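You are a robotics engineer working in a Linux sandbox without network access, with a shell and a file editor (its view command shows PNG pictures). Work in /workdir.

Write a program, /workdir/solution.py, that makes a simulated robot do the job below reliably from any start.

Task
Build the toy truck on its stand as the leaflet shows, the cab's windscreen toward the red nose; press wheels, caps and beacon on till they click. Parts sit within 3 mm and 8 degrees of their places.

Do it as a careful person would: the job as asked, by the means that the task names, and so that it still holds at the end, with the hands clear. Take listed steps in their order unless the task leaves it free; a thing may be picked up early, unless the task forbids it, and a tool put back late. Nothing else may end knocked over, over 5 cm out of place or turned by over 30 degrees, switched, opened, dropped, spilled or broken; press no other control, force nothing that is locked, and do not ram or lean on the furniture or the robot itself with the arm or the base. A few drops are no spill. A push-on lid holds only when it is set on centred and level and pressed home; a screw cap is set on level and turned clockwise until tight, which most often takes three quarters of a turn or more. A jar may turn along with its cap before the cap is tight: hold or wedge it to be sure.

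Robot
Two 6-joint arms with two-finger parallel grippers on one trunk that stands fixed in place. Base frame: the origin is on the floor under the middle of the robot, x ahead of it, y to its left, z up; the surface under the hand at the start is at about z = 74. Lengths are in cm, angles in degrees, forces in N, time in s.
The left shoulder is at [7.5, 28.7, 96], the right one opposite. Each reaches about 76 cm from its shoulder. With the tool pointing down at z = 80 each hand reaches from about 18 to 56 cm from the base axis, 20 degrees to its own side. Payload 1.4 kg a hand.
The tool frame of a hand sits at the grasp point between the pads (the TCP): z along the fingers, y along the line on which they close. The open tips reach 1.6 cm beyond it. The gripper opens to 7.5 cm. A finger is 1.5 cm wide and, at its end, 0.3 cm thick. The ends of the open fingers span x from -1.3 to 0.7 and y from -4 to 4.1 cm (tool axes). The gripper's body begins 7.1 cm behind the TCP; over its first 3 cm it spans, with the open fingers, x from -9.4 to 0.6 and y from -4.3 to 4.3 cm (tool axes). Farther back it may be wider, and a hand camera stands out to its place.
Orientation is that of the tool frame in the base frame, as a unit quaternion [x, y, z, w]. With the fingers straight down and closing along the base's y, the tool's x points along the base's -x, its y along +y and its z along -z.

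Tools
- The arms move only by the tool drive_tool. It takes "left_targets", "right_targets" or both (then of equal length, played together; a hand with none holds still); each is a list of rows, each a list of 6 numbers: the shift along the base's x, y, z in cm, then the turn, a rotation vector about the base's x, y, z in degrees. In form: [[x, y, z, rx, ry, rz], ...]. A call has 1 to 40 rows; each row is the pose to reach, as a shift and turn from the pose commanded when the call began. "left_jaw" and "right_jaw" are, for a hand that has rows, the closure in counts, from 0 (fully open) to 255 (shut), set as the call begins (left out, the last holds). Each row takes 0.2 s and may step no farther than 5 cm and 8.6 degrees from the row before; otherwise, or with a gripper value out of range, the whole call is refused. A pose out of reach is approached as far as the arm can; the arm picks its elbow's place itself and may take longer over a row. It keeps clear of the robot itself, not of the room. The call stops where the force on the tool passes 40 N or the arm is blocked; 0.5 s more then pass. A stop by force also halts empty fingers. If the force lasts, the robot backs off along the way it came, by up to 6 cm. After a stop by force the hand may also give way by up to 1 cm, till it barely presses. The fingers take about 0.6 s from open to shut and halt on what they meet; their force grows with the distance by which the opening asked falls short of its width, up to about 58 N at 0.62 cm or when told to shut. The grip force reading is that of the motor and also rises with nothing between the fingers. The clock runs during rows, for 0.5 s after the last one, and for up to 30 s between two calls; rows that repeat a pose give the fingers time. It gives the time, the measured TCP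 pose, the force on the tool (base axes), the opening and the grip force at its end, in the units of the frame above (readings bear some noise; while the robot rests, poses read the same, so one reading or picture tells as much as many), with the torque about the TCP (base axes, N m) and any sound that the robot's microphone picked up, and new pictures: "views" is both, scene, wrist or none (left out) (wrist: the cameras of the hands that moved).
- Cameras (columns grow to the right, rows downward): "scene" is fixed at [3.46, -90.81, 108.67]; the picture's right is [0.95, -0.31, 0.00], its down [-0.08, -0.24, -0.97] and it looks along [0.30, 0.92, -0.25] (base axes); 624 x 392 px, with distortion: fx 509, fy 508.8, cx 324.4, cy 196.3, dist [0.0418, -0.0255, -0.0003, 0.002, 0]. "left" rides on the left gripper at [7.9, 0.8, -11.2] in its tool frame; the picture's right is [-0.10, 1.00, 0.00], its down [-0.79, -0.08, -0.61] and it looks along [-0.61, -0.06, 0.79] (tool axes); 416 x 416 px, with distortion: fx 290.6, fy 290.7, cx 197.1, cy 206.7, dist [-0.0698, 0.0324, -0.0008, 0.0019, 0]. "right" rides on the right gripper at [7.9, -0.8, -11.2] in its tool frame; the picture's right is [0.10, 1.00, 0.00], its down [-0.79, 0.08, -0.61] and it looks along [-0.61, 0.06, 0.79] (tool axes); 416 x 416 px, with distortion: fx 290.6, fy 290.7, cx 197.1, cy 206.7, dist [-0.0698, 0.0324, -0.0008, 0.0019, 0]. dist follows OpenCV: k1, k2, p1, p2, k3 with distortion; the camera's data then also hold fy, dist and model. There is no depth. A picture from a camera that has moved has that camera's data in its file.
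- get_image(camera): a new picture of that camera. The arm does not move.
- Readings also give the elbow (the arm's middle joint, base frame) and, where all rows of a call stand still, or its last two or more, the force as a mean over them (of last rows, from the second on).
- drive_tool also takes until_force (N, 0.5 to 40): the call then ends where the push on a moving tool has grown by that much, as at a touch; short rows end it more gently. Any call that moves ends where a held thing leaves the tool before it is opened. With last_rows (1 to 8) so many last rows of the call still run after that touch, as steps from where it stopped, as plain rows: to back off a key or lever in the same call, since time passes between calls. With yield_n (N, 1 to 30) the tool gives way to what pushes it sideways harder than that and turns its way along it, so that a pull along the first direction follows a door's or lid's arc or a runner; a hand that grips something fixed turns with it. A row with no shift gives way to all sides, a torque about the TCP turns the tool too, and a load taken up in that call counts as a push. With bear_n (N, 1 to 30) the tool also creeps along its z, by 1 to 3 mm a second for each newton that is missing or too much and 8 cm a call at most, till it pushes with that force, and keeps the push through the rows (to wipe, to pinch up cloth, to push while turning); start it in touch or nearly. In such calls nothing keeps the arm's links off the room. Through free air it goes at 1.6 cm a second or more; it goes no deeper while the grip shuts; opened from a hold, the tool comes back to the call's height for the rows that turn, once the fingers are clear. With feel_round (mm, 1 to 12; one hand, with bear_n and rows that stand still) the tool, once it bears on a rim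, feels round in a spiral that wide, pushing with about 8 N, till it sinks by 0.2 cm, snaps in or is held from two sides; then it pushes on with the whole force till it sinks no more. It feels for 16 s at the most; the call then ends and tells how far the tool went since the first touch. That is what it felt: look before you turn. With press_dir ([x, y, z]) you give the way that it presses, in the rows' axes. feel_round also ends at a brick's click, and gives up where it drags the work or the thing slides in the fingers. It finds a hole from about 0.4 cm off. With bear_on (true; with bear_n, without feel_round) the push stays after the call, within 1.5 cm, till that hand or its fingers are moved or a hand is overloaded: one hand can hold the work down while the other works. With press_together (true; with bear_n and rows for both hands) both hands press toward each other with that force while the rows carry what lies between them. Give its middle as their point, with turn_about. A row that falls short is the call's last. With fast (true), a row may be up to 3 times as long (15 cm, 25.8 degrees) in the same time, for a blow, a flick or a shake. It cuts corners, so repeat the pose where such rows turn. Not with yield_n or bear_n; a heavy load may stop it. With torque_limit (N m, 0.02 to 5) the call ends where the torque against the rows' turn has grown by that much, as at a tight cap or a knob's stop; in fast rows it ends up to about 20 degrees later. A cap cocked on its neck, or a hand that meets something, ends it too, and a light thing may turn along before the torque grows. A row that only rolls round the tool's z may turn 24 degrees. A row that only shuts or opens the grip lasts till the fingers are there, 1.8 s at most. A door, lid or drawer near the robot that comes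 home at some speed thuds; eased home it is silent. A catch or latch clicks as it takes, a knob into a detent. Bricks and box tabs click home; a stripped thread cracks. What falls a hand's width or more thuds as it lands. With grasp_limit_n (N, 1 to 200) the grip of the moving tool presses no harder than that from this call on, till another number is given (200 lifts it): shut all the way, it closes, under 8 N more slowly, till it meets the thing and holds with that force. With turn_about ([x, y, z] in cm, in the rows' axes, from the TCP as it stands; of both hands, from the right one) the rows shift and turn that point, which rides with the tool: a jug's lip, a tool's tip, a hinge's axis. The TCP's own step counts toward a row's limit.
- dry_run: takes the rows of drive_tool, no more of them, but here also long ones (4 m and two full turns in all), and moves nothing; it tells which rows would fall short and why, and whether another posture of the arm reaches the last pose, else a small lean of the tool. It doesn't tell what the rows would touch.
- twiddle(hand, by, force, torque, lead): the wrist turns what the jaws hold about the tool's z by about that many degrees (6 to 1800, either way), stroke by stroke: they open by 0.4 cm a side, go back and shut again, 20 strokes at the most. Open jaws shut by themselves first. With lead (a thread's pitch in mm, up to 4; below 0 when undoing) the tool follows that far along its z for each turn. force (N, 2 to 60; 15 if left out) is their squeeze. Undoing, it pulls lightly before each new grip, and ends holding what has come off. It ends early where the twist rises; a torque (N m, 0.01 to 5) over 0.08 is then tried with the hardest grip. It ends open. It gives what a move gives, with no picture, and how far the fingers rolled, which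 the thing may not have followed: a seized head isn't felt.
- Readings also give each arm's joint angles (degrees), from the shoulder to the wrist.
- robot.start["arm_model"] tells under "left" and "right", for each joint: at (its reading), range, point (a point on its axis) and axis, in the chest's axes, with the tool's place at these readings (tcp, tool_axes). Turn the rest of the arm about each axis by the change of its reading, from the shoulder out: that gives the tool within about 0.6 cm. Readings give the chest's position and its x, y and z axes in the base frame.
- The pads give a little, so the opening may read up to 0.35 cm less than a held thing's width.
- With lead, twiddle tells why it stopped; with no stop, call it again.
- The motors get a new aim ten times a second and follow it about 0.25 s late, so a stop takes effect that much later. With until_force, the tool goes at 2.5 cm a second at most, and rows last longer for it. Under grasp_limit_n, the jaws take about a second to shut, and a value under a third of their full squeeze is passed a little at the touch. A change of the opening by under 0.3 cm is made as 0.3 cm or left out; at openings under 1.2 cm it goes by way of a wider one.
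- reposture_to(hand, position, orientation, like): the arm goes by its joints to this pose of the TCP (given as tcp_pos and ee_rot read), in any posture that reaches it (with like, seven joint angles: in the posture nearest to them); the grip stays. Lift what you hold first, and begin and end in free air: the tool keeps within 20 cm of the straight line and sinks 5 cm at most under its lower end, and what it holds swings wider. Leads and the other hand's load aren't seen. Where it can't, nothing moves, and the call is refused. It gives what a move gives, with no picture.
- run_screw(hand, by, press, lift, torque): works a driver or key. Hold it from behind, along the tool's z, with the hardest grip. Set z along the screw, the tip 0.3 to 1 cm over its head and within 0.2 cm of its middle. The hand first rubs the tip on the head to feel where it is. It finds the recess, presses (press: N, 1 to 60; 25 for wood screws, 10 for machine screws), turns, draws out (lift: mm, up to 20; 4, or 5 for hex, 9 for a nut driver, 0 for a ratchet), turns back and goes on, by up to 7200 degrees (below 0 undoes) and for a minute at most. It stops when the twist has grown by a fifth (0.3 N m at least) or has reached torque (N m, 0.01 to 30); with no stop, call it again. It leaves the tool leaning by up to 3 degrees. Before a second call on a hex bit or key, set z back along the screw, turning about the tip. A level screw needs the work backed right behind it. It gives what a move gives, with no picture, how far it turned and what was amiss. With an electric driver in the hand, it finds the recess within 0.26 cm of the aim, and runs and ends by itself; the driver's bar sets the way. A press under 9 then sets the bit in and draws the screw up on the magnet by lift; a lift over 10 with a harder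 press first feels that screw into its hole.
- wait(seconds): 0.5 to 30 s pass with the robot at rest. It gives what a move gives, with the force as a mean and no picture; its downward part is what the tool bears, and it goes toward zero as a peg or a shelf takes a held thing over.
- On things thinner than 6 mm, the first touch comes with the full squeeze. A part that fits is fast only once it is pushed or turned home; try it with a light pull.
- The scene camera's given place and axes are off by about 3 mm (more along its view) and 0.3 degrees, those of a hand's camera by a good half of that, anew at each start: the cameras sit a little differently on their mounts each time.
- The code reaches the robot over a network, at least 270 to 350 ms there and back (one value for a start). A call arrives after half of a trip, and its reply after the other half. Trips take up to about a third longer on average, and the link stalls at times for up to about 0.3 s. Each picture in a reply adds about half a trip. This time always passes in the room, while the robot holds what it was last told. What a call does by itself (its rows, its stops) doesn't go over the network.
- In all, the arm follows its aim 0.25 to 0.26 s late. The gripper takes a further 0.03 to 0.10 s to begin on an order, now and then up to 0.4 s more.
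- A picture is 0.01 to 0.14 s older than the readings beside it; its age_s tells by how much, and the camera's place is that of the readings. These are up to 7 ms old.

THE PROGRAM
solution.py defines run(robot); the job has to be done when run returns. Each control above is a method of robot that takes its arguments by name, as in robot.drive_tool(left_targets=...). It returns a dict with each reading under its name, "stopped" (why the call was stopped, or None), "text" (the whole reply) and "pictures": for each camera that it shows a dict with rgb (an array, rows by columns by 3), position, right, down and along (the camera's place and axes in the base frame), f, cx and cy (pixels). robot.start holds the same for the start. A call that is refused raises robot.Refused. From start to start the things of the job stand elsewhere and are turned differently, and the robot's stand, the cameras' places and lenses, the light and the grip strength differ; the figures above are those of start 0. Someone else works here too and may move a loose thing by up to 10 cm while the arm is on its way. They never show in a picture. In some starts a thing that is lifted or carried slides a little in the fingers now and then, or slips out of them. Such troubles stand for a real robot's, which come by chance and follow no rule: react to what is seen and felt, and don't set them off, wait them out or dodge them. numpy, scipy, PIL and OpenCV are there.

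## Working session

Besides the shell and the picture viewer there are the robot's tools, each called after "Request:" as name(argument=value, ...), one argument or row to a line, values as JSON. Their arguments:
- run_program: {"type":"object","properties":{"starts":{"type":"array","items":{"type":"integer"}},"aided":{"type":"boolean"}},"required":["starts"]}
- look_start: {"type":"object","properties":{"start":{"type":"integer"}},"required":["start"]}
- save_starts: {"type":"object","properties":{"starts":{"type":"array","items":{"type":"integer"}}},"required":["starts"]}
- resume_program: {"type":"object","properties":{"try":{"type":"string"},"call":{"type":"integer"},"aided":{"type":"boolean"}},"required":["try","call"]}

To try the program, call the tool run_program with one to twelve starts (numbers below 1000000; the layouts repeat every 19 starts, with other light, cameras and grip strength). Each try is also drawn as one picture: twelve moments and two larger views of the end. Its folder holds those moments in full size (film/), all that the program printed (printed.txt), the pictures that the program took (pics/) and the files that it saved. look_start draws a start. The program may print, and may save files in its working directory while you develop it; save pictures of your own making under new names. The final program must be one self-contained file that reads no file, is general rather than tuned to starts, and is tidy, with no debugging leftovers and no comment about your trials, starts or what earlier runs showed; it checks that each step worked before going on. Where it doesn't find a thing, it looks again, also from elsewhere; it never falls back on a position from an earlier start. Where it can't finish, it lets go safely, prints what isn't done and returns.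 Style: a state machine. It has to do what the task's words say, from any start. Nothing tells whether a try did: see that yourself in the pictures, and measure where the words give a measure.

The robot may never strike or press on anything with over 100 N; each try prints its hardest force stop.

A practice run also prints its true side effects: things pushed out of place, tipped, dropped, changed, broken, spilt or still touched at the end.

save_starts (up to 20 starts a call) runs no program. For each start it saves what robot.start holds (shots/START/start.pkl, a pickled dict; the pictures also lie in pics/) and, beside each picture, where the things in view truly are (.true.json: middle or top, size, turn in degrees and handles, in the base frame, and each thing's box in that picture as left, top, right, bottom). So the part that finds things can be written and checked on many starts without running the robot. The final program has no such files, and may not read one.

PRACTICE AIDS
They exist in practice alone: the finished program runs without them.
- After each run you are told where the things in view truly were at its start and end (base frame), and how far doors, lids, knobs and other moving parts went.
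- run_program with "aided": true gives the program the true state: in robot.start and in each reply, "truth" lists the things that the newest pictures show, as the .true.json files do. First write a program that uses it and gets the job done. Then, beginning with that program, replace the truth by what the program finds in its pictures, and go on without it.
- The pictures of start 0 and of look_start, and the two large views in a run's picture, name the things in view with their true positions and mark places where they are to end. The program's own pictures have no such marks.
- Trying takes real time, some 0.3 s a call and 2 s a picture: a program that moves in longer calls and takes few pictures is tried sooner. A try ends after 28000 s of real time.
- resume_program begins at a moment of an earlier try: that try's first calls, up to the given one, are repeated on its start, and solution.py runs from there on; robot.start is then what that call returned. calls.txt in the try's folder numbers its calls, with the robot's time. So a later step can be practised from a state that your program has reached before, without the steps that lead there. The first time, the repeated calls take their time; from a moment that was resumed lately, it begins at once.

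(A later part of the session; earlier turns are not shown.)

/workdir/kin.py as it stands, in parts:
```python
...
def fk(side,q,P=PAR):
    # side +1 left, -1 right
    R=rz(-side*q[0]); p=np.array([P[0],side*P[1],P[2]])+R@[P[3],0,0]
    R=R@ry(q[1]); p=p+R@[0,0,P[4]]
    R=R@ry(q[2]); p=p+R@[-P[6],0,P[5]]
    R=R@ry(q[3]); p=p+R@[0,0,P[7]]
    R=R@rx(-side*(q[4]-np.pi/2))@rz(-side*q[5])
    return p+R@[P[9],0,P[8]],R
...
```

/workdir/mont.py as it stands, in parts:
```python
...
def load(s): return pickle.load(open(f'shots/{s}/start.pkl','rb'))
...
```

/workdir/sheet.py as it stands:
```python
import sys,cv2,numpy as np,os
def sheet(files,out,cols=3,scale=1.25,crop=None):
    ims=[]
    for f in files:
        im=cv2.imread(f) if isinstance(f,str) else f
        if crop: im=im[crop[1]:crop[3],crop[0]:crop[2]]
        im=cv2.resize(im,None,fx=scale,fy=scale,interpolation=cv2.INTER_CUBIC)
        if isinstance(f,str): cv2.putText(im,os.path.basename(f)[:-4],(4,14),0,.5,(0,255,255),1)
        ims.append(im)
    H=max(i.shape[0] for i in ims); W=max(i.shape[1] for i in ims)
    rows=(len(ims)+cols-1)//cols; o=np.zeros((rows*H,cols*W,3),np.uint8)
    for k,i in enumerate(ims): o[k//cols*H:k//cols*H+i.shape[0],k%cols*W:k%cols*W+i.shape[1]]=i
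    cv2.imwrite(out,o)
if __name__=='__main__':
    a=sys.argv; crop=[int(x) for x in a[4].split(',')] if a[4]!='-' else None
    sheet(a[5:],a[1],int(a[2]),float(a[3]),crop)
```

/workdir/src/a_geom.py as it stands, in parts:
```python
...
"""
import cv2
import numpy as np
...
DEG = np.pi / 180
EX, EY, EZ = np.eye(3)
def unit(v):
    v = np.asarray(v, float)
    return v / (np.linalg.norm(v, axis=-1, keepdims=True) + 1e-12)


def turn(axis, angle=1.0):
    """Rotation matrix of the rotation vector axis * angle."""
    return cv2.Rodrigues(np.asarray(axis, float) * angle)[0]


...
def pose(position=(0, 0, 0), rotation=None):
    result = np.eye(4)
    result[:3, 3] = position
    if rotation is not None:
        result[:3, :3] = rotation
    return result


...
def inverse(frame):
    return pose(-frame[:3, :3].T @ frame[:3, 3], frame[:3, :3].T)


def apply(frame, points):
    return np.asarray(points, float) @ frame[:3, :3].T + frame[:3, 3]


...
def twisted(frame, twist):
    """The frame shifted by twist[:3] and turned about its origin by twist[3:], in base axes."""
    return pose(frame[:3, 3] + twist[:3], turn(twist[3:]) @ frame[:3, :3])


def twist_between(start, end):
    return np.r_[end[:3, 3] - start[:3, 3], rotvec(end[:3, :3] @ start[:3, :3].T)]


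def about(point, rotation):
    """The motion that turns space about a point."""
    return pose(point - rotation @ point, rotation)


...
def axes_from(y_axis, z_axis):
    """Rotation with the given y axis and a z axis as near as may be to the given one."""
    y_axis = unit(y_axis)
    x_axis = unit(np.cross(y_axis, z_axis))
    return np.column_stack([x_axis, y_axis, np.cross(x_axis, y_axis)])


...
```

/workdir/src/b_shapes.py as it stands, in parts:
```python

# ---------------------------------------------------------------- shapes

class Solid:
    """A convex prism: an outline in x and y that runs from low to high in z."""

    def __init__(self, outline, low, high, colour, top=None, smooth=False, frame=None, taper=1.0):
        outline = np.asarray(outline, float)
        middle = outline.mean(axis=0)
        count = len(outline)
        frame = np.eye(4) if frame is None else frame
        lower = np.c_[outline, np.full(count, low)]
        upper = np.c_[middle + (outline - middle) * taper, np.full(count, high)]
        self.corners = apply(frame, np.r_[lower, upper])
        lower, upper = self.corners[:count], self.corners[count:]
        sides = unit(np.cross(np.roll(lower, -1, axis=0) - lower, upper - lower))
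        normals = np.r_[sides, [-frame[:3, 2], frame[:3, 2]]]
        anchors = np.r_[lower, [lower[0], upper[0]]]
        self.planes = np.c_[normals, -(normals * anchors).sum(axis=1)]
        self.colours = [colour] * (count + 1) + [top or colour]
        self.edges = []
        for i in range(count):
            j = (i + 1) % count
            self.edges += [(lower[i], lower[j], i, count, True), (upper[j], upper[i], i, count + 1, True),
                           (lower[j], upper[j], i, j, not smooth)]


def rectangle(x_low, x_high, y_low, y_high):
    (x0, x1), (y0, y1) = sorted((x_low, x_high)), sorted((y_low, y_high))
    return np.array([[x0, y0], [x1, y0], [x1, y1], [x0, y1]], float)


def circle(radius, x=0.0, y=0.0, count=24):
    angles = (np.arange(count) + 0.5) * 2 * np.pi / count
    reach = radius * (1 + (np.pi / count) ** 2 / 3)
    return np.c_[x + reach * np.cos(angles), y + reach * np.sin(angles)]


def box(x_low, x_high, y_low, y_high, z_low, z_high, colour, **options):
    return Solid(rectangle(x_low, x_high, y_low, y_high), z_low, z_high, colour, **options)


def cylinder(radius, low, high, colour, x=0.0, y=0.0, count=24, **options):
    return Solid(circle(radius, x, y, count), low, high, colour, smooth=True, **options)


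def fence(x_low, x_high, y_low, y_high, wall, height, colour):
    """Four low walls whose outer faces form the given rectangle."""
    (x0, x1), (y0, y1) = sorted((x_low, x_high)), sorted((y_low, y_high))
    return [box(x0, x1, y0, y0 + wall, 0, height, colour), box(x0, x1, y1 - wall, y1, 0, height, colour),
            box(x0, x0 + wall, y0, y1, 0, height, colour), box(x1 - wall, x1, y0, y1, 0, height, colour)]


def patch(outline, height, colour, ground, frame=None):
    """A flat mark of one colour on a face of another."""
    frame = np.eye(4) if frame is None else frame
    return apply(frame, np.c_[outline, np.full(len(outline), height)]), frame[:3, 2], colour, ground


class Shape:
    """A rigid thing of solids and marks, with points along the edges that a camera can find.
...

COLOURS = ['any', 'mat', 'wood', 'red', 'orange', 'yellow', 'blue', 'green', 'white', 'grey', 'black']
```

```bash
cd /workdir; python3 - <<'E'
s=open('src/b_shapes.py').read()
s=s.replace('''    """A convex prism: an outline in x and y that runs from low to high in z."""

    def __init__(self, outline, low, high, colour, top=None, smooth=False, frame=None, taper=1.0):
        outline = np.asarray(outline, float)
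''','''    """A convex prism: an outline in x and y that runs from low to high in z.

    high may give a height for each corner, which makes the top slope.
    """

    def __init__(self, outline, low, high, colour, top=None, smooth=False, frame=None, taper=1.0):
        outline = np.asarray(outline, float)
''')
s=s.replace("np.full(count, high)]","np.broadcast_to(high, count)]")
s=s.replace("normals = np.r_[sides, [-frame[:3, 2], frame[:3, 2]]]","roof = unit(np.cross(upper[1] - upper[0], upper[2] - upper[0]))\n        normals = np.r_[sides, [-frame[:3, 2], roof]]")
s=s.replace('''

COLOURS = ['any', 'mat', 'wood', 'red', 'orange', 'yellow', 'blue', 'green', 'white', 'grey', 'black']
''','')
s=s.replace('''# ---------------------------------------------------------------- shapes
''','''# ---------------------------------------------------------------- shapes

COLOURS = ['any', 'mat', 'wood', 'red', 'orange', 'yellow', 'blue', 'green', 'white', 'grey', 'black']

''')
open('src/b_shapes.py','w').write(s)
E
cat > src/c_parts.py <<'E'

# ---------------------------------------------------------------- the kit

TABLE_LEVEL, MAT_LEVEL, CHASSIS_LEVEL = 74.0, 75.1, 77.1
CORNERS = [(1, 1), (1, -1), (-1, 1), (-1, -1)]
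POST_X, POST_Y, POST_HEIGHT = 8.4, 1.9, 3.5
MAT_BOX = (-33.8, 33.8, -19.5, 10.4)
ALONG_X = pose(rotation=axes_from(EZ, EX))
ALONG_Y = pose(rotation=axes_from(EX, EY))


def face(position, normal):
    """A frame on an upright face: x runs level along it, y up and z out."""
    return pose(position, axes_from(EZ, normal))


def chassis_shape():
    """The chassis on its stand: x points to the nose, and the origin is on the plate's top."""
    floor = MAT_LEVEL - CHASSIS_LEVEL
    solids = [box(-9.3, 9.3, -3.9, 3.9, -0.4, 0, 'wood'), box(-10.2, 10.2, -2.15, 2.15, floor, -0.4, 'wood')]
    marks = [patch(rectangle(7.7, 9.3, -1.1, 1.1), 0, 'red', 'any')]
    for sx, sy in CORNERS:
        solids += fence(sx * 0.7, sx * 7.6, sy * 1.4, sy * 3.9, 0.2, 0.6, 'wood')
        solids.append(cylinder(0.24, 0, POST_HEIGHT, 'wood', sx * POST_X, sy * POST_Y, count=12))
    for side in (1, -1):
        solids += [box(-1.6, 1.6, side * 4.0, side * 4.8, floor, 0, 'wood'),
                   box(side * 9.4, side * 10.2, -1.2, 1.2, -0.4, 0, 'wood')]
        marks.append(patch(rectangle(7.7, 9.3, side * 2.7, side * 3.9), 0, 'red', 'any'))
    return Shape(solids, marks, step=0.25)


def mat_shape():
    """The mat, in the axes of the chassis that stands on it, with the origin on its top."""
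    return Shape([], [patch(rectangle(*MAT_BOX), 0, 'mat', 'any')], step=1.0,
                 plain=[box(*MAT_BOX, TABLE_LEVEL - MAT_LEVEL, -0.02, 'wood')])


def motor_shape():
    """x points to the gearbox end and z along the axle."""
    can = circle(1.0, count=28)
    can[:, 1] = can[:, 1].clip(-0.8, 0.8)
    can = can[np.sort(ConvexHull(can).vertices)]
    solids = [box(-0.55, 3.15, -1.1, 1.1, -0.95, 0.95, 'yellow'),
              Solid(can, -2.75, -0.55, 'grey', smooth=True, frame=ALONG_X),
              Solid(can, -3.15, -2.75, 'black', smooth=True, frame=ALONG_X),
              cylinder(0.4, 0.95, 1.25, 'any', AXLE_X, count=12),
              cylinder(0.25, 1.25, 2.25, 'any', AXLE_X, count=12)]
    return Shape(solids, step=0.15)


def wheel_shape():
    """z points out of the closed face."""
    return Shape([cylinder(2.1, -0.55, 0.55, 'black', count=48), cylinder(2.0, -0.8, 0.8, 'red', count=48)])


def sleeve_shape(colour, radius, length, hole, through):
    """A spacer, cap or beacon: the hole is at the end toward -z."""
    below = pose((0, 0, -length / 2), turn(EX, np.pi))
    marks = [patch(circle(hole, count=12), 0, 'any', colour, below)]
    if through:
        marks.append(patch(circle(hole, count=12), length / 2, 'any', colour))
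    return Shape([cylinder(radius, -length / 2, length / 2, colour)], marks, step=0.12)


def cab_shape():
    """x points out of the windscreen, and the origin is in the middle of the box."""
    marks = [patch(rectangle(-1.9, 1.9, 0.1, 1.4), 0, 'any', 'orange', face((2.0, 0, 0), EX))]
    for side in (1, -1):
        marks.append(patch(rectangle(-side * 0.2, -side * 1.7, 0.1, 1.4), 0, 'any', 'orange',
                           face((0, side * 2.3, 0), side * EY)))
    return Shape([box(-2.0, 2.0, -2.3, 2.3, -1.7, 1.7, 'orange'), cylinder(0.24, 1.7, 2.7, 'any', count=12)], marks)


def battery_shape():
    label = patch(rectangle(-0.8, 0.8, -1.3, 1.3), 0.85, 'grey', 'black')
    return Shape([box(-2.3, 2.3, -1.3, 1.3, -0.85, 0.85, 'black')], [label])


def deck_shape():
    """x points to the cab's frame, and the origin is on the plate's top."""
    solids = ([box(-9.3, 9.3, -2.8, 2.8, -0.4, 0, 'white')] + fence(2.3, 6.9, -2.6, 2.6, 0.2, 0.5, 'orange')
              + fence(-6.2, -1.0, -1.6, 1.6, 0.2, 0.5, 'wood'))
    marks = [patch(circle(0.28, sx * POST_X, sy * POST_Y, 12), 0, 'any', 'white') for sx, sy in CORNERS]
    return Shape(solids, marks, step=0.25)


AXLE_X = 2.1

# ---------------------------------------------------------------- the gripper

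FINGER_OUTLINES = [([(0.55, 1.6), (-0.6, 1.6), (-3.15, -1.2), (0.6, -1.2)], 0.25, 0.55),
                   ([(0.6, -1.2), (-3.15, -1.2), (-6.2, -4.0), (0.6, -4.0)], 0.55, 1.75),
                   ([(0.6, -4.0), (-6.2, -4.0), (-9.4, -5.1), (-9.4, -7.1), (0.6, -7.1)], 2.4, 2.4)]


def finger_solids(side, opening):
    """The sections of one finger in the tool frame, from its tip back."""
    frame = pose((0, side * opening / 2, 0), np.column_stack([EX, -side * EZ, side * EY]))
    solids = []
    for outline, thin, thick in FINGER_OUTLINES:
        outline = np.array(outline)[::-side]
        heights = np.interp(outline[:, 1], [outline[:, 1].min(), outline[:, 1].max()], [thick, thin])
        solids.append(Solid(outline * [1, -side], 0, heights, 'black', frame=frame))
    return solids


@lru_cache(maxsize=200)
def finger_shape(opening):
    """Both fingers and the gripper's body, as the hand's own camera sees them."""
    left, right = finger_solids(1, opening), finger_solids(-1, opening)
    return Shape([left[0], right[0]], plain=left[1:] + right[1:] + [box(-9.4, 0.8, -6.4, 6.4, -10, -5.6, 'black')],
                 creases=False)
E
sed -i 's/^import cv2$/from functools import lru_cache\n\nimport cv2/' src/a_geom.py
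cat > src/e_arm.py <<'E'

# ---------------------------------------------------------------- the arms

SIDES = {'left': 1, 'right': -1}
SHOULDER = np.array([6.0, 30.0, 96.0])
SHOULDER_OUT, UPPER_ARM, FOREARM, ELBOW_OUT, WRIST_LINK = 2.0, 26.4, 24.5, 6.0, 7.41
WRIST_TO_TCP = np.array([4.4, 0.0, 16.62])
JOINT_RANGE = np.array([[-148, 173], [-88, 118], [18, 175], [-88, 88], [2, 178], [-118, 118]]) * DEG


def axis_turns(axis, angles):
    """Rotations about one of the three axes, for any number of angles."""
    angles = np.asarray(angles, float)
    result = np.zeros(angles.shape + (3, 3))
    i, j = (axis + 1) % 3, (axis + 2) % 3
    result[..., axis, axis] = 1
    result[..., i, i] = result[..., j, j] = np.cos(angles)
    result[..., j, i] = np.sin(angles)
    result[..., i, j] = -result[..., j, i]
    return result


def arm_chain(side, joints):
    """For joint angles (..., 6): a point on each joint's axis, the axes, and the tool's pose."""
    joints = np.asarray(joints, float)
    links = [(SHOULDER * [1, side, 1], 2, -side, 0), ([SHOULDER_OUT, 0, 0], 1, 1, 0), ([0, 0, UPPER_ARM], 1, 1, 0),
             ([-ELBOW_OUT, 0, FOREARM], 1, 1, 0), ([0, 0, WRIST_LINK], 0, -side, np.pi / 2), ([0, 0, 0], 2, -side, 0)]
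    place, rotation = np.zeros(joints.shape[:-1] + (3,)), np.eye(3)
    points, axes = [], []
    for index, (offset, axis, sense, zero) in enumerate(links):
        place = place + rotation @ np.asarray(offset, float)
        rotation = rotation @ axis_turns(axis, sense * (joints[..., index] - zero))
        points.append(place)
        axes.append(sense * rotation[..., axis])
    tool = np.zeros(joints.shape[:-1] + (4, 4))
    tool[..., :3, :3], tool[..., :3, 3], tool[..., 3, 3] = rotation, place + rotation @ WRIST_TO_TCP, 1
    return np.stack(points, axis=-2), np.stack(axes, axis=-2), tool


def arm_joints(side, tools):
    """Joint angles for tool poses (..., 4, 4); not a number where the arm is too short."""
    rotation = tools[..., :3, :3]
    wrist = tools[..., :3, 3] - rotation @ WRIST_TO_TCP - SHOULDER * [1, side, 1]
    heading = np.arctan2(wrist[..., 1], wrist[..., 0])
    local = axis_turns(2, -heading) @ rotation
    pitch = np.arctan2(local[..., 0, 2], local[..., 2, 2]) % (2 * np.pi)
    local = axis_turns(1, -pitch) @ local
    out = np.hypot(wrist[..., 0], wrist[..., 1]) - SHOULDER_OUT - WRIST_LINK * np.sin(pitch)
    up = wrist[..., 2] - WRIST_LINK * np.cos(pitch)
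    lower = np.hypot(FOREARM, ELBOW_OUT)
    cosine = (out ** 2 + up ** 2 - UPPER_ARM ** 2 - lower ** 2) / (2 * UPPER_ARM * lower)
    bend = np.arccos(np.where(np.abs(cosine) <= 1, cosine, np.nan))
    shoulder = np.arctan2(out, up) - np.arctan2(lower * np.sin(bend), UPPER_ARM + lower * np.cos(bend))
    elbow = bend + np.arctan2(ELBOW_OUT, FOREARM)
    return np.stack([-side * heading, shoulder, elbow, pitch - shoulder - elbow,
                     np.pi / 2 - side * np.arctan2(-local[..., 1, 2], local[..., 2, 2]),
                     -side * np.arctan2(-local[..., 0, 1], local[..., 0, 0])], axis=-1)


def joint_room(joints):
    """How far joint angles are from their nearest limit; negative beyond it or out of reach."""
    room = np.minimum(joints - JOINT_RANGE[:, 0], JOINT_RANGE[:, 1] - joints).min(axis=-1)
    return np.nan_to_num(room, nan=-1.0)


def joint_loads(side, joints):
    """The arm's own weight as a torque (N m) on each joint."""
    points, axes, tool = arm_chain(side, joints)
    loads = np.zeros(np.shape(joints))
    centres = [(points[..., k, :] + points[..., k + 1, :]) / 2 for k in (1, 2, 3)]
    centres += [tool[..., :3, 3] + tool[..., :3, :3] @ [-4.4, 0, back] for back in (-15, -8)]
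    for link, (mass, centre) in enumerate(zip((1.3, 1.0, 0.45, 0.4, 0.7), centres), start=2):
        arms = centre[..., None, :] - points[..., :link, :]
        loads[..., :link] += 0.0981 * mass * (np.cross(arms, -EZ) * axes[..., :link, :]).sum(axis=-1)
    return loads
E
cat > src/f_belief.py <<'E'

# ---------------------------------------------------------------- the estimate

def carry(offset):
    """Takes a twist about one point into the same motion about a point at this offset from it."""
    result = np.eye(6)
    result[:3, 3:] = np.cross(offset, np.eye(3))
    return result


class Belief:
    """A Kalman filter over the arms' errors and the poses of all things.

    A pose is kept in the frame of its parent: a hand, another thing, or None for the room. An arm's
    errors are a shift and tilt of its base, the offsets of its joints, how they give under load, and
    a play that is lost as the arm moves on.
    """

    ARM_SPREAD = np.r_[[1.5] * 3, [0.4 * DEG] * 3, np.array([1.5, 2, 2, 4, 3, 3]) * DEG,
                       np.array([0, 0.15, 0.3, 0.7, 1.0, 0.7]) * DEG]
    PLAY = np.array([0.1, 0.1, 0.15, 0.25, 0.25, 0.25]) * DEG
    PLAY_SPAN = 40 * DEG
    PIVOT = np.array([40.0, 0.0, MAT_LEVEL])

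    def __init__(self):
        self.values, self.parents, self.slots, self.joints = {}, {}, {}, {}
        self.covariance = np.zeros((0, 0))
        for hand in SIDES:
            deviations = np.r_[self.ARM_SPREAD, self.PLAY]
            self.put(hand, np.zeros(len(deviations)), np.diag(deviations ** 2))

    def put(self, key, value, covariance, parent=None):
        """Begins an estimate anew."""
        if key not in self.slots:
            self.slots[key] = slice(len(self.covariance), len(self.covariance) + len(covariance))
            self.covariance = np.pad(self.covariance, (0, len(covariance)))
        slot = self.slots[key]
        self.covariance[slot, :] = self.covariance[:, slot] = 0
        self.covariance[slot, slot] = covariance
        self.values[key], self.parents[key] = value, parent

    def loosen(self, key, covariance):
        self.covariance[self.slots[key], self.slots[key]] += covariance

    def read_joints(self, hand, joints):
        moved = np.linalg.norm(joints - self.joints.get(hand, joints))
        keep = np.exp(-moved / self.PLAY_SPAN - 0.03 * min(moved / DEG, 1))
        play = slice(self.slots[hand].stop - 6, self.slots[hand].stop)
        self.values[hand] = self.values[hand] * np.r_[np.ones(18), np.full(6, keep)]
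        self.covariance[play, :] *= keep
        self.covariance[:, play] *= keep
        self.covariance[play, play] += np.diag(self.PLAY ** 2 * (1 - keep ** 2))
        self.joints[hand] = joints

    def arm_base(self, hand):
        errors = self.values[hand]
        return pose(errors[:3]) @ about(self.PIVOT, turn(errors[3:6]))

    def joint_errors(self, hand, joints):
        errors = self.values[hand]
        keep = np.exp(-np.linalg.norm(joints - self.joints[hand], axis=-1, keepdims=True) / self.PLAY_SPAN)
        return errors[6:12] + errors[12:18] * joint_loads(SIDES[hand], joints) + errors[18:] * keep

    def tool_at(self, hand, joints):
        """Where the tool truly is at these joint readings."""
        return self.arm_base(hand) @ arm_chain(SIDES[hand], joints + self.joint_errors(hand, joints))[2]

    def joints_for(self, hand, tools):
        """The joint readings at which the tool truly has these poses."""
        true = arm_joints(SIDES[hand], inverse(self.arm_base(hand)) @ tools)
        return true - self.joint_errors(hand, true - self.joint_errors(hand, true))

    def frame(self, key):
        if key is None:
            return np.eye(4)
        if key in SIDES:
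            return self.tool_at(key, self.joints[key])
        return self.frame(self.parents[key]) @ self.values[key]

    def linearised(self, key):
        """A pose in the room, and how its twist follows from the filter's state."""
        gain = np.zeros((6, len(self.covariance)))
        if key is None:
            return np.eye(4), gain
        if key in SIDES:
            joints, base = self.joints[key], self.arm_base(key)
            points, axes, tool = arm_chain(SIDES[key], joints + self.joint_errors(key, joints))
            points, axes, tool = apply(base, points), axes @ base[:3, :3].T, base @ tool
            turns = np.c_[np.cross(axes, tool[:3, 3] - points), axes].T
            gain[:, self.slots[key]] = np.c_[carry(tool[:3, 3] - self.PIVOT), turns,
                                             turns * joint_loads(SIDES[key], joints), turns]
            return tool, gain
        parent, gain = self.linearised(self.parents[key])
        frame = parent @ self.values[key]
        gain = carry(frame[:3, 3] - parent[:3, 3]) @ gain
        gain[:, self.slots[key]] += np.kron(np.eye(2), parent[:3, :3])
        return frame, gain

    def relative(self, key, other):
        """A pose in the room, and how it moves with the state against another one."""
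        frame, gain = self.linearised(key)
        base, base_gain = self.linearised(other)
        return frame, base, gain - carry(frame[:3, 3] - base[:3, 3]) @ base_gain

    def doubt(self, key, other):
        """Covariance, in base axes, of one pose as seen from another."""
        gain = self.relative(key, other)[2]
        return gain @ self.covariance @ gain.T

    def hand_over(self, key, parent):
        """From now on the thing keeps its place against this parent."""
        frame, base, gain = self.relative(key, parent)
        gain = np.kron(np.eye(2), base[:3, :3].T) @ gain
        slot, shared = self.slots[key], gain @ self.covariance
        own = shared @ gain.T
        self.covariance[slot, :], self.covariance[:, slot] = shared, shared.T
        self.covariance[slot, slot] = own
        self.values[key], self.parents[key] = inverse(base) @ frame, parent

    def absorb(self, key, other, anchor, frame, information, pull):
        """Takes in a finding: with the other at the anchor, the thing would lie about at this frame.

        The finding's log likelihood is pull . t - t . information . t / 2 for a twist t of the frame.
        """
        before, step = dict(self.values), np.zeros(len(self.covariance))
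        for _ in range(3):
            now, base, gain = self.relative(key, other)
            motion = anchor @ inverse(base)
            gain = np.kron(np.eye(2), motion[:3, :3]) @ gain
            error = twist_between(frame, motion @ now) - gain @ step
            shared = self.covariance @ gain.T
            weight = shared @ np.linalg.inv(np.eye(6) + information @ gain @ shared)
            last, step = step, weight @ (pull - information @ error)
            for name, slot in self.slots.items():
                self.values[name] = before[name] + step[slot] if name in SIDES else twisted(before[name], step[slot])
            if np.abs(gain @ (step - last)).max() < 0.01:
                break
        self.covariance -= weight @ information @ shared.T
        self.covariance = (self.covariance + self.covariance.T) / 2
E
python3 - <<'E'
import os; os.chdir('/workdir')
from dev import *
print(carry(np.array([1.,2,3]))@np.r_[0,0,0,0,0,1.], np.cross([0,0,1],[1,2,3]))
import kin
q=np.array([30,40,70,60,80,20])*DEG
for sd in (1,-1):
    T=arm_chain(sd,q)[2]; p,R=kin.fk(sd,q); print(abs(T[:3,3]-p).max(),abs(T[:3,:3]-R).max(),arm_joints(sd,T)-q, arm_joints(sd,arm_chain(sd,np.stack([q,q+.1]))[2])[1]-q,joint_loads(sd,q))
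for f in (chassis_shape,mat_shape,motor_shape,wheel_shape,cab_shape,battery_shape,deck_shape,lambda:finger_shape(7.5)):
    s=f(); print(len(s.points),len(s.planes),max((so.planes[:,:3]@so.corners.mean(0)+so.planes[:,3]).max() for so in s.solids))
E
```

```text
[-2.  1.  0.  0.  0.  1.] [-2  1  0]
0.0 0.0 [ 0. -0.  0. -0.  0. -0.] [0.1 0.1 0.1 0.1 0.1 0.1] [ 0.    10.649  5.322  0.279  0.112 -0.   ]
0.0 0.0 [ 0. -0.  0. -0.  0. -0.] [0.1 0.1 0.1 0.1 0.1 0.1] [ 0.    10.649  5.322  0.279  0.112 -0.   ]
3410 188 -0.09999999999993303
196 6 -0.5399999999999967
856 78 -0.14999999999331148
864 100 -0.549999999944316
426 20 -0.23711847929988167
218 6 -0.8499999999999289
1120 54 -0.09999999999993658
248 44 -0.19886183078389985
```

```bash
cd /workdir; cat > t6.py <<'E'
from dev import *
L=pickle.load(open('runs/005_start0/log.pkl','rb'))
prev=None
for i,e in enumerate(L):
    if e['h']!='right' or i<13: continue
    r=e['r']; m=pose(r['right_tcp_pos'],Rotation.from_quat(r['right_ee_rot']).as_matrix()); c=pose(*e['cmd'])
    qc=arm_joints(-1,c)/DEG; qm=arm_joints(-1,m)/DEG
    if prev is not None: print(i,'dcmd',(qc-prev[0]).round(2),'dq',(qm-prev[1]).round(2),'lag',(qc-qm).round(2),'err',(m[:3,3]-c[:3,3]).round(2))
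    prev=qc,qm
E
python3 t6.py | sed -n '1,200p' | tr -s ' ' | awk 'NR>8'
```

```text
22 dcmd [-0.04 0.24 -0.41 0.17 0. -0.04] dq [-0.08 0.22 -0.45 -0. -0.11 0.02] lag [ 4.35 5.98 -9.95 4. 0.41 -48.98] err [ 0.1 -0.11 0.01]
23 dcmd [-0.04 0.24 -0.41 0.17 0. -0.04] dq [ 0. -0.02 0.05 -0.03 0. 0. ] lag [ 4.31 6.25 -10.42 4.21 0.41 -49.02] err [-0.01 -0.11 0. ]
24 dcmd [-0.03 0.25 -0.42 0.17 0. -0.03] dq [-0.04 0.22 -0.45 0.23 -0. -0.04] lag [ 4.32 6.27 -10.39 4.15 0.41 -49.01] err [-0. -0.12 0.04]
25 dcmd [-0.03 0.25 -0.42 0.17 0. -0.03] dq [ 0.04 0.14 -0.14 0.07 0.09 0.04] lag [ 4.24 6.38 -10.67 4.25 0.32 -49.09] err [-0.08 -0.11 0. ]
26 dcmd [ 0.03 -0.25 0.42 -0.17 0. 0.03] dq [-0.01 -0.04 0.04 -0.06 -0.09 -0.01] lag [ 4.29 6.18 -10.28 4.14 0.41 -49.05] err [ 0.03 -0.09 0.02]
27 dcmd [ 0.03 -0.25 0.42 -0.17 0. 0.03] dq [ 0.07 -0.06 0.09 -0.03 -0. -0.03] lag [ 4.25 5.99 -9.96 4. 0.41 -48.98] err [ 0.09 -0.05 0.02]
28 dcmd [ 0.04 -0.24 0.41 -0.17 0. 0.04] dq [ 0.03 -0.21 0.61 -0.08 0.04 0.03] lag [ 4.26 5.95 -10.15 3.91 0.37 -48.97] err [-0.06 -0.09 -0.09]
29 dcmd [ 0.04 -0.24 0.41 -0.17 0. 0.04] dq [ 0.05 -0.22 0.39 -0.01 0.02 0.05] lag [ 4.24 5.93 -10.13 3.75 0.35 -48.99] err [-0.13 -0.09 -0.1 ]
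30 dcmd [ 0.04 -0.24 0.41 -0.17 0. 0.04] dq [-0. -0.22 0.31 -0.09 0. -0. ] lag [ 4.28 5.9 -10.03 3.67 0.35 -48.95] err [-0.12 -0.11 -0.08]
31 dcmd [ 0.04 -0.24 0.41 -0.17 0. 0.04] dq [ 0.04 -0.15 0.24 -0.09 0. -0.11] lag [ 4.27 5.81 -9.86 3.6 0.35 -48.81] err [-0.1 -0.1 -0.08]
32 dcmd [ 0.04 -0.24 0.4 -0.16 0. 0.04] dq [ 0.08 -0.2 0.33 -0.12 -0. 0.08] lag [ 4.22 5.78 -9.78 3.56 0.35 -48.85] err [-0.1 -0.06 -0.08]
33 dcmd [-0.11 0.72 -1.22 0.5 0. -0.11] dq [-0.03 0.32 -0.98 0.24 0.03 -0.03] lag [ 4.15 6.18 -10.03 3.81 0.32 -48.93] err [-0.04 -0.02 0.1 ]
34 dcmd [-0.11 0.73 -1.25 0.51 0. -0.11] dq [ 0.05 0.67 -1.04 0.21 -0.02 0.05] lag [ 4. 6.24 -10.23 4.11 0.34 -49.08] err [0. 0.09 0.08]
35 dcmd [ 0.01 -0.07 0.13 -0.05 0. 0.01] dq [-0.06 -0.01 0.23 -0.06 0.02 -0.06] lag [ 4.07 6.18 -10.34 4.12 0.32 -49. ] err [-0.05 0.02 -0.01]
36 dcmd [ 0.01 -0.07 0.13 -0.05 0. 0.01] dq [ 0. -0.02 0.04 -0.01 -0. 0. ] lag [ 4.08 6.13 -10.25 4.08 0.32 -49. ] err [-0.03 0.02 -0.01]
37 dcmd [ 0.01 -0.07 0.13 -0.05 0. 0.01] dq [-0.08 0.04 0.21 0.16 -0.03 0.07] lag [ 4.18 6.02 -10.34 3.87 0.35 -49.06] err [-0.16 -0.06 -0.11]
38 dcmd [ 0.12 0.07 -0.12 0.05 0. 0.12] dq [ 0.05 -0.09 0. -0.24 -0.04 -0.11] lag [ 4.25 6.17 -10.46 4.16 0.39 -48.83] err [-0.07 -0.1 -0.06]
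39 dcmd [ 0.12 0.07 -0.12 0.05 0. 0.12] dq [ 0.15 -0.03 0.03 0. -0. 0.05] lag [ 4.23 6.27 -10.61 4.2 0.39 -48.75] err [-0.11 -0.1 -0.05]
40 dcmd [ 0.12 0.07 -0.12 0.05 0. 0.12] dq [ 0.14 0.14 -0.24 0.11 -0. 0.14] lag [ 4.21 6.21 -10.48 4.15 0.39 -48.76] err [-0.07 -0.09 -0.04]
41 dcmd [ 0.12 0.07 -0.12 0.05 0. 0.12] dq [ 0.08 -0.05 0.04 0.01 -0. 0.08] lag [ 4.26 6.33 -10.65 4.18 0.39 -48.71] err [-0.1 -0.14 -0.02]
42 dcmd [ 0.12 0.07 -0.12 0.05 0. 0.12] dq [ 0.17 0.02 -0.1 -0.01 0.07 0.17] lag [ 4.22 6.39 -10.67 4.25 0.32 -48.76] err [-0.07 -0.13 0. ]
43 dcmd [-0.12 -0.07 0.12 -0.05 0. -0.12] dq [-0.13 0.03 -0.07 0.04 0. 0.12] lag [ 4.23 6.29 -10.48 4.16 0.32 -49. ] err [-0.02 -0.11 0.01]
44 dcmd [-0.12 -0.07 0.12 -0.05 0. -0.12] dq [-0. 0.02 -0.04 0.01 0. -0. ] lag [ 4.11 6.19 -10.33 4.09 0.32 -49.13] err [-0.01 -0.01 0.01]
45 dcmd [-0.12 -0.07 0.12 -0.05 0. -0.12] dq [-0.21 -0.02 -0.06 0.08 -0. -0.05] lag [ 4.19 6.15 -10.15 3.96 0.32 -49.2 ] err [ 0.03 -0.05 0.05]
46 dcmd [-0.12 -0.07 0.12 -0.05 0. -0.12] dq [-0.08 0. 0.04 -0.04 0. -0.08] lag [ 4.15 6.07 -10.07 3.96 0.32 -49.24] err [ 0.04 -0.01 0.03]
47 dcmd [-0.12 -0.07 0.12 -0.05 0. -0.12] dq [-0.19 -0.06 0.3 -0.15 -0.07 -0.09] lag [ 4.22 6.06 -10.25 4.06 0.39 -49.27] err [-0.01 -0.04 -0.05]
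48 dcmd [-0.12 -0.07 0.12 -0.05 0. -0.12] dq [-0.04 0.05 0.11 0.08 0.11 -0.04] lag [ 4.13 5.94 -10.24 3.94 0.28 -49.35] err [-0.09 -0.02 -0.13]
49 dcmd [-0.12 -0.07 0.12 -0.05 0. -0.12] dq [-0.21 -0.02 -0.01 -0.04 -0.09 -0.21] lag [ 4.22 5.89 -10.11 3.93 0.37 -49.27] err [-0.04 -0.04 -0.11]
50 dcmd [ 0.37 0.21 -0.35 0.14 0. 0.37] dq [ 0.33 -0.08 0.06 0.02 -0. 0.08] lag [ 4.26 6.17 -10.52 4.05 0.37 -48.97] err [-0.13 -0.12 -0.08]
51 dcmd [ 0.37 0.21 -0.36 0.15 0. 0.37] dq [ 0.39 0.01 -0.19 -0.08 0.05 0.23] lag [ 4.25 6.37 -10.69 4.28 0.32 -48.83] err [-0.07 -0.14 -0.02]
52 dcmd [-0.04 -0.02 0.04 -0.02 0. -0.04] dq [-0. 0.02 -0.04 0.01 0. -0. ] lag [ 4.21 6.33 -10.62 4.25 0.32 -48.87] err [-0.06 -0.11 -0.02]
53 dcmd [-0.04 -0.02 0.04 -0.01 0. -0.04] dq [ 0. -0.01 -0.01 0.02 0. 0. ] lag [ 4.18 6.31 -10.57 4.22 0.32 -48.9 ] err [-0.06 -0.08 -0.01]
54 dcmd [-0.04 -0.02 0.04 -0.01 0. -0.04] dq [-0.03 0.01 -0.02 0.01 0. -0.03] lag [ 4.17 6.28 -10.51 4.19 0.32 -48.91] err [-0.05 -0.07 -0.01]
55 dcmd [ 0. -0.04 -0.17 0.2 0. 0. ] dq [-0.04 -0.03 -0.02 0.05 0. -0.04] lag [ 4.21 6.27 -10.65 4.34 0.32 -48.87] err [-0.05 -0.1 -0.08]
56 dcmd [ 0. -0.04 -0.17 0.2 0. 0. ] dq [ 0. -0.09 0.04 0.13 -0.07 0. ] lag [ 4.2 6.32 -10.86 4.41 0.39 -48.87] err [-0.12 -0.09 -0.13]
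57 dcmd [ 0. -0.04 -0.17 0.2 0. 0. ] dq [-0.03 -0. -0.07 0.07 0. -0.03] lag [ 4.23 6.29 -10.97 4.55 0.39 -48.85] err [-0.11 -0.11 -0.2 ]
58 dcmd [ 0. -0.04 -0.17 0.2 0. 0. ] dq [-0.03 -0.04 0.03 0.02 -0. 0.12] lag [ 4.27 6.3 -11.16 4.74 0.39 -48.97] err [-0.11 -0.13 -0.28]
59 dcmd [ 0. -0.03 -0.17 0.21 0. 0. ] dq [ 0.02 0.07 -0.56 0.49 0. -0.14] lag [ 4.25 6.19 -10.77 4.45 0.39 -48.83] err [-0.05 -0.11 -0.19]
60 dcmd [ 0. 0.03 0.17 -0.21 0. 0. ] dq [ 0.02 0.05 -0.1 0.05 -0. 0.02] lag [ 4.23 6.17 -10.5 4.19 0.39 -48.85] err [-0.03 -0.09 -0.08]
61 dcmd [ 0. 0.04 0.17 -0.2 0. 0. ] dq [0. 0. 0. 0. 0. 0.] lag [ 4.23 6.21 -10.33 3.99 0.39 -48.85] err [-0.03 -0.09 0.02]
62 dcmd [ 0. 0.04 0.17 -0.2 0. 0. ] dq [-0.07 0.01 0.03 -0.04 -0. 0.09] lag [ 4.3 6.23 -10.19 3.83 0.39 -48.94] err [-0.01 -0.13 0.1 ]
63 dcmd [ 0. 0.04 0.17 -0.2 0. 0. ] dq [ 0.08 -0.11 0.53 -0.42 0. -0.08] lag [ 4.22 6.38 -10.55 4.04 0.39 -48.86] err [-0.11 -0.1 0.05]
64 dcmd [ 0. 0.04 0.17 -0.2 0. 0. ] dq [ 0.05 0.09 -0.06 0.04 0.09 0.05] lag [ 4.17 6.33 -10.32 3.79 0.3 -48.91] err [-0.11 -0.09 0.11]
65 dcmd [ 0. 0.04 0.16 -0.2 0. 0. ] dq [-0. 0.16 -0.02 -0.21 -0.09 -0. ] lag [ 4.17 6.21 -10.14 3.8 0.39 -48.91] err [-0.04 -0.05 0.11]
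66 dcmd [ 0. 0.04 0.16 -0.2 0. 0. ] dq [ 0.06 0.27 -0.2 -0.01 0.09 0.06] lag [ 4.11 5.97 -9.78 3.61 0.3 -48.96] err [ 0.02 -0.02 0.1 ]
67 dcmd [ 0. -0.12 -0.49 0.61 0. 0. ] dq [-0.05 -0.18 0.1 0.08 0. -0.05] lag [ 4.17 6.04 -10.37 4.14 0.3 -48.91] err [-0.03 -0.07 -0.12]
68 dcmd [ 0. -0.11 -0.5 0.61 0. 0. ] dq [ 0.04 -0.05 -0.61 0.59 -0.09 0.04] lag [ 4.13 5.98 -10.27 4.17 0.39 -48.95] err [ 0.03 0. -0.12]
69 dcmd [ 0. 0.01 0.05 -0.06 0. 0. ] dq [ 0. -0. -0.02 0.02 0. 0. ] lag [ 4.13 5.99 -10.2 4.08 0.39 -48.95] err [ 0.03 0. -0.08]
70 dcmd [ 0. 0.01 0.05 -0.06 0. 0. ] dq [-0. -0.08 0.15 0.01 0.09 -0. ] lag [ 4.13 6.08 -10.3 4.02 0.3 -48.95] err [-0.03 -0.04 -0.06]
71 dcmd [ 0. 0.01 0.05 -0.06 0. 0. ] dq [-0.04 -0.07 0.1 -0.1 -0.09 -0.04] lag [ 4.16 6.17 -10.35 4.06 0.39 -48.92] err [-0.03 -0.04 -0.02]
72 dcmd [ -4.85 -15.52 35.46 -33.13 -8.54 -48.43] dq [ -6.78 -7.16 22.87 -27.65 -9.31 -49.71] lag [ 6.09 -2.19 2.24 -1.43 1.17 -47.64] err [-0.07 -0.2 0. ]
73 dcmd [0. 0. 0. 0. 0. 0.] dq [-0. -0.04 0.09 -0.06 0.01 0.11] lag [ 6.1 -2.15 2.15 -1.37 1.16 -47.75] err [-0.09 -0.2 -0.01]
74 dcmd [0. 0. 0. 0. 0. 0.] dq [-0.01 -0. 0. 0. -0. -0.01] lag [ 6.11 -2.15 2.15 -1.37 1.16 -47.74] err [-0.09 -0.21 -0.01]
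75 dcmd [ 4.9 9.78 -28.07 29.09 10.76 75.29] dq [ 8.63 -0.82 -12.49 22.28 11.45 78.25] lag [ 2.39 8.45 -13.42 5.44 0.47 -50.7 ] err [ 0.08 -0.12 0.02]
76 dcmd [0. 0. 0. 0. 0. 0.] dq [ 0.05 0.12 -0.15 0.12 0.07 0.21] lag [ 2.33 8.33 -13.28 5.31 0.4 -50.92] err [ 0.1 -0.1 0. ]
77 dcmd [0. 0. 0. 0. 0. 0.] dq [0. 0. 0. 0. 0. 0.] lag [ 2.33 8.33 -13.28 5.31 0.4 -50.92] err [ 0.1 -0.1 0. ]
78 dcmd [ 8.5 -13.05 29.84 -27.5 3.86 -18.43] dq [ 6.19 -9.98 25.43 -25.89 2.67 -20.33] lag [ 4.64 5.26 -8.86 3.7 1.6 -49.02] err [-0.09 -0.13 -0.11]
79 dcmd [0. 0. 0. 0. 0. 0.] dq [ 0.01 -0.15 0.18 -0.11 0.09 -0. ] lag [ 4.63 5.41 -9.04 3.81 1.51 -49.02] err [-0.12 -0.16 -0.1 ]
80 dcmd [0. 0. 0. 0. 0. 0.] dq [0. 0. 0. 0. 0. 0.] lag [ 4.63 5.41 -9.04 3.81 1.51 -49.02] err [-0.12 -0.16 -0.1 ]
81 dcmd [-5.46 -2.72 -4.62 11.07 0.47 10.2 ] dq [-4.35 -3.74 -3.37 10.41 0.84 10.44] lag [ 3.52 6.43 -10.28 4.47 1.14 -49.26] err [ 0.05 0.05 -0.34]
82 dcmd [0. 0. 0. 0. 0. 0.] dq [-0.02 -0.11 -0.11 0.3 -0.07 0.24] lag [ 3.54 6.54 -10.17 4.17 1.21 -49.5 ] err [ 0.02 0.05 -0.24]
83 dcmd [0. 0. 0. 0. 0. 0.] dq [-0. 0.01 -0.04 0.03 -0. -0. ] lag [ 3.55 6.53 -10.13 4.14 1.21 -49.5 ] err [ 0.03 0.05 -0.23]
84 dcmd [ 5.43 -0.79 -9.22 0.35 -9.87 -44.23] dq [ 2.89 3.94 -15.85 3.13 -10.32 -45.71] lag [ 6.09 1.8 -3.51 1.37 1.66 -48.01] err [ 0.01 -0.24 0.08]
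85 dcmd [0. 0. 0. 0. 0. 0.] dq [ 0.01 0.07 -0.13 0.07 0. 0.01] lag [ 6.07 1.74 -3.37 1.3 1.66 -48.03] err [ 0.04 -0.22 0.1 ]
86 dcmd [0. 0. 0. 0. 0. 0.] dq [ 0.01 0.03 -0.04 0.01 0. 0.01] lag [ 6.06 1.71 -3.34 1.29 1.66 -48.04] err [ 0.05 -0.21 0.1 ]
87 dcmd [ -0.08 1.83 20.69 -26.81 18.21 40.35] dq [ 2.01 -1.77 26.65 -30.25 17.6 41.75] lag [ 3.97 5.31 -9.3 4.73 2.26 -49.44] err [-0.04 -0.03 0.14]
88 dcmd [0. 0. 0. 0. 0. 0.] dq [-0. 0.08 -0.15 0.23 -0.01 0.02] lag [ 3.97 5.23 -9.15 4.5 2.27 -49.46] err [-0.05 -0.03 0.13]
89 dcmd [0. 0. 0. 0. 0. 0.] dq [ 0.01 -0. 0.03 -0.03 0. 0.01] lag [ 3.97 5.23 -9.18 4.53 2.27 -49.46] err [-0.06 -0.03 0.12]
```

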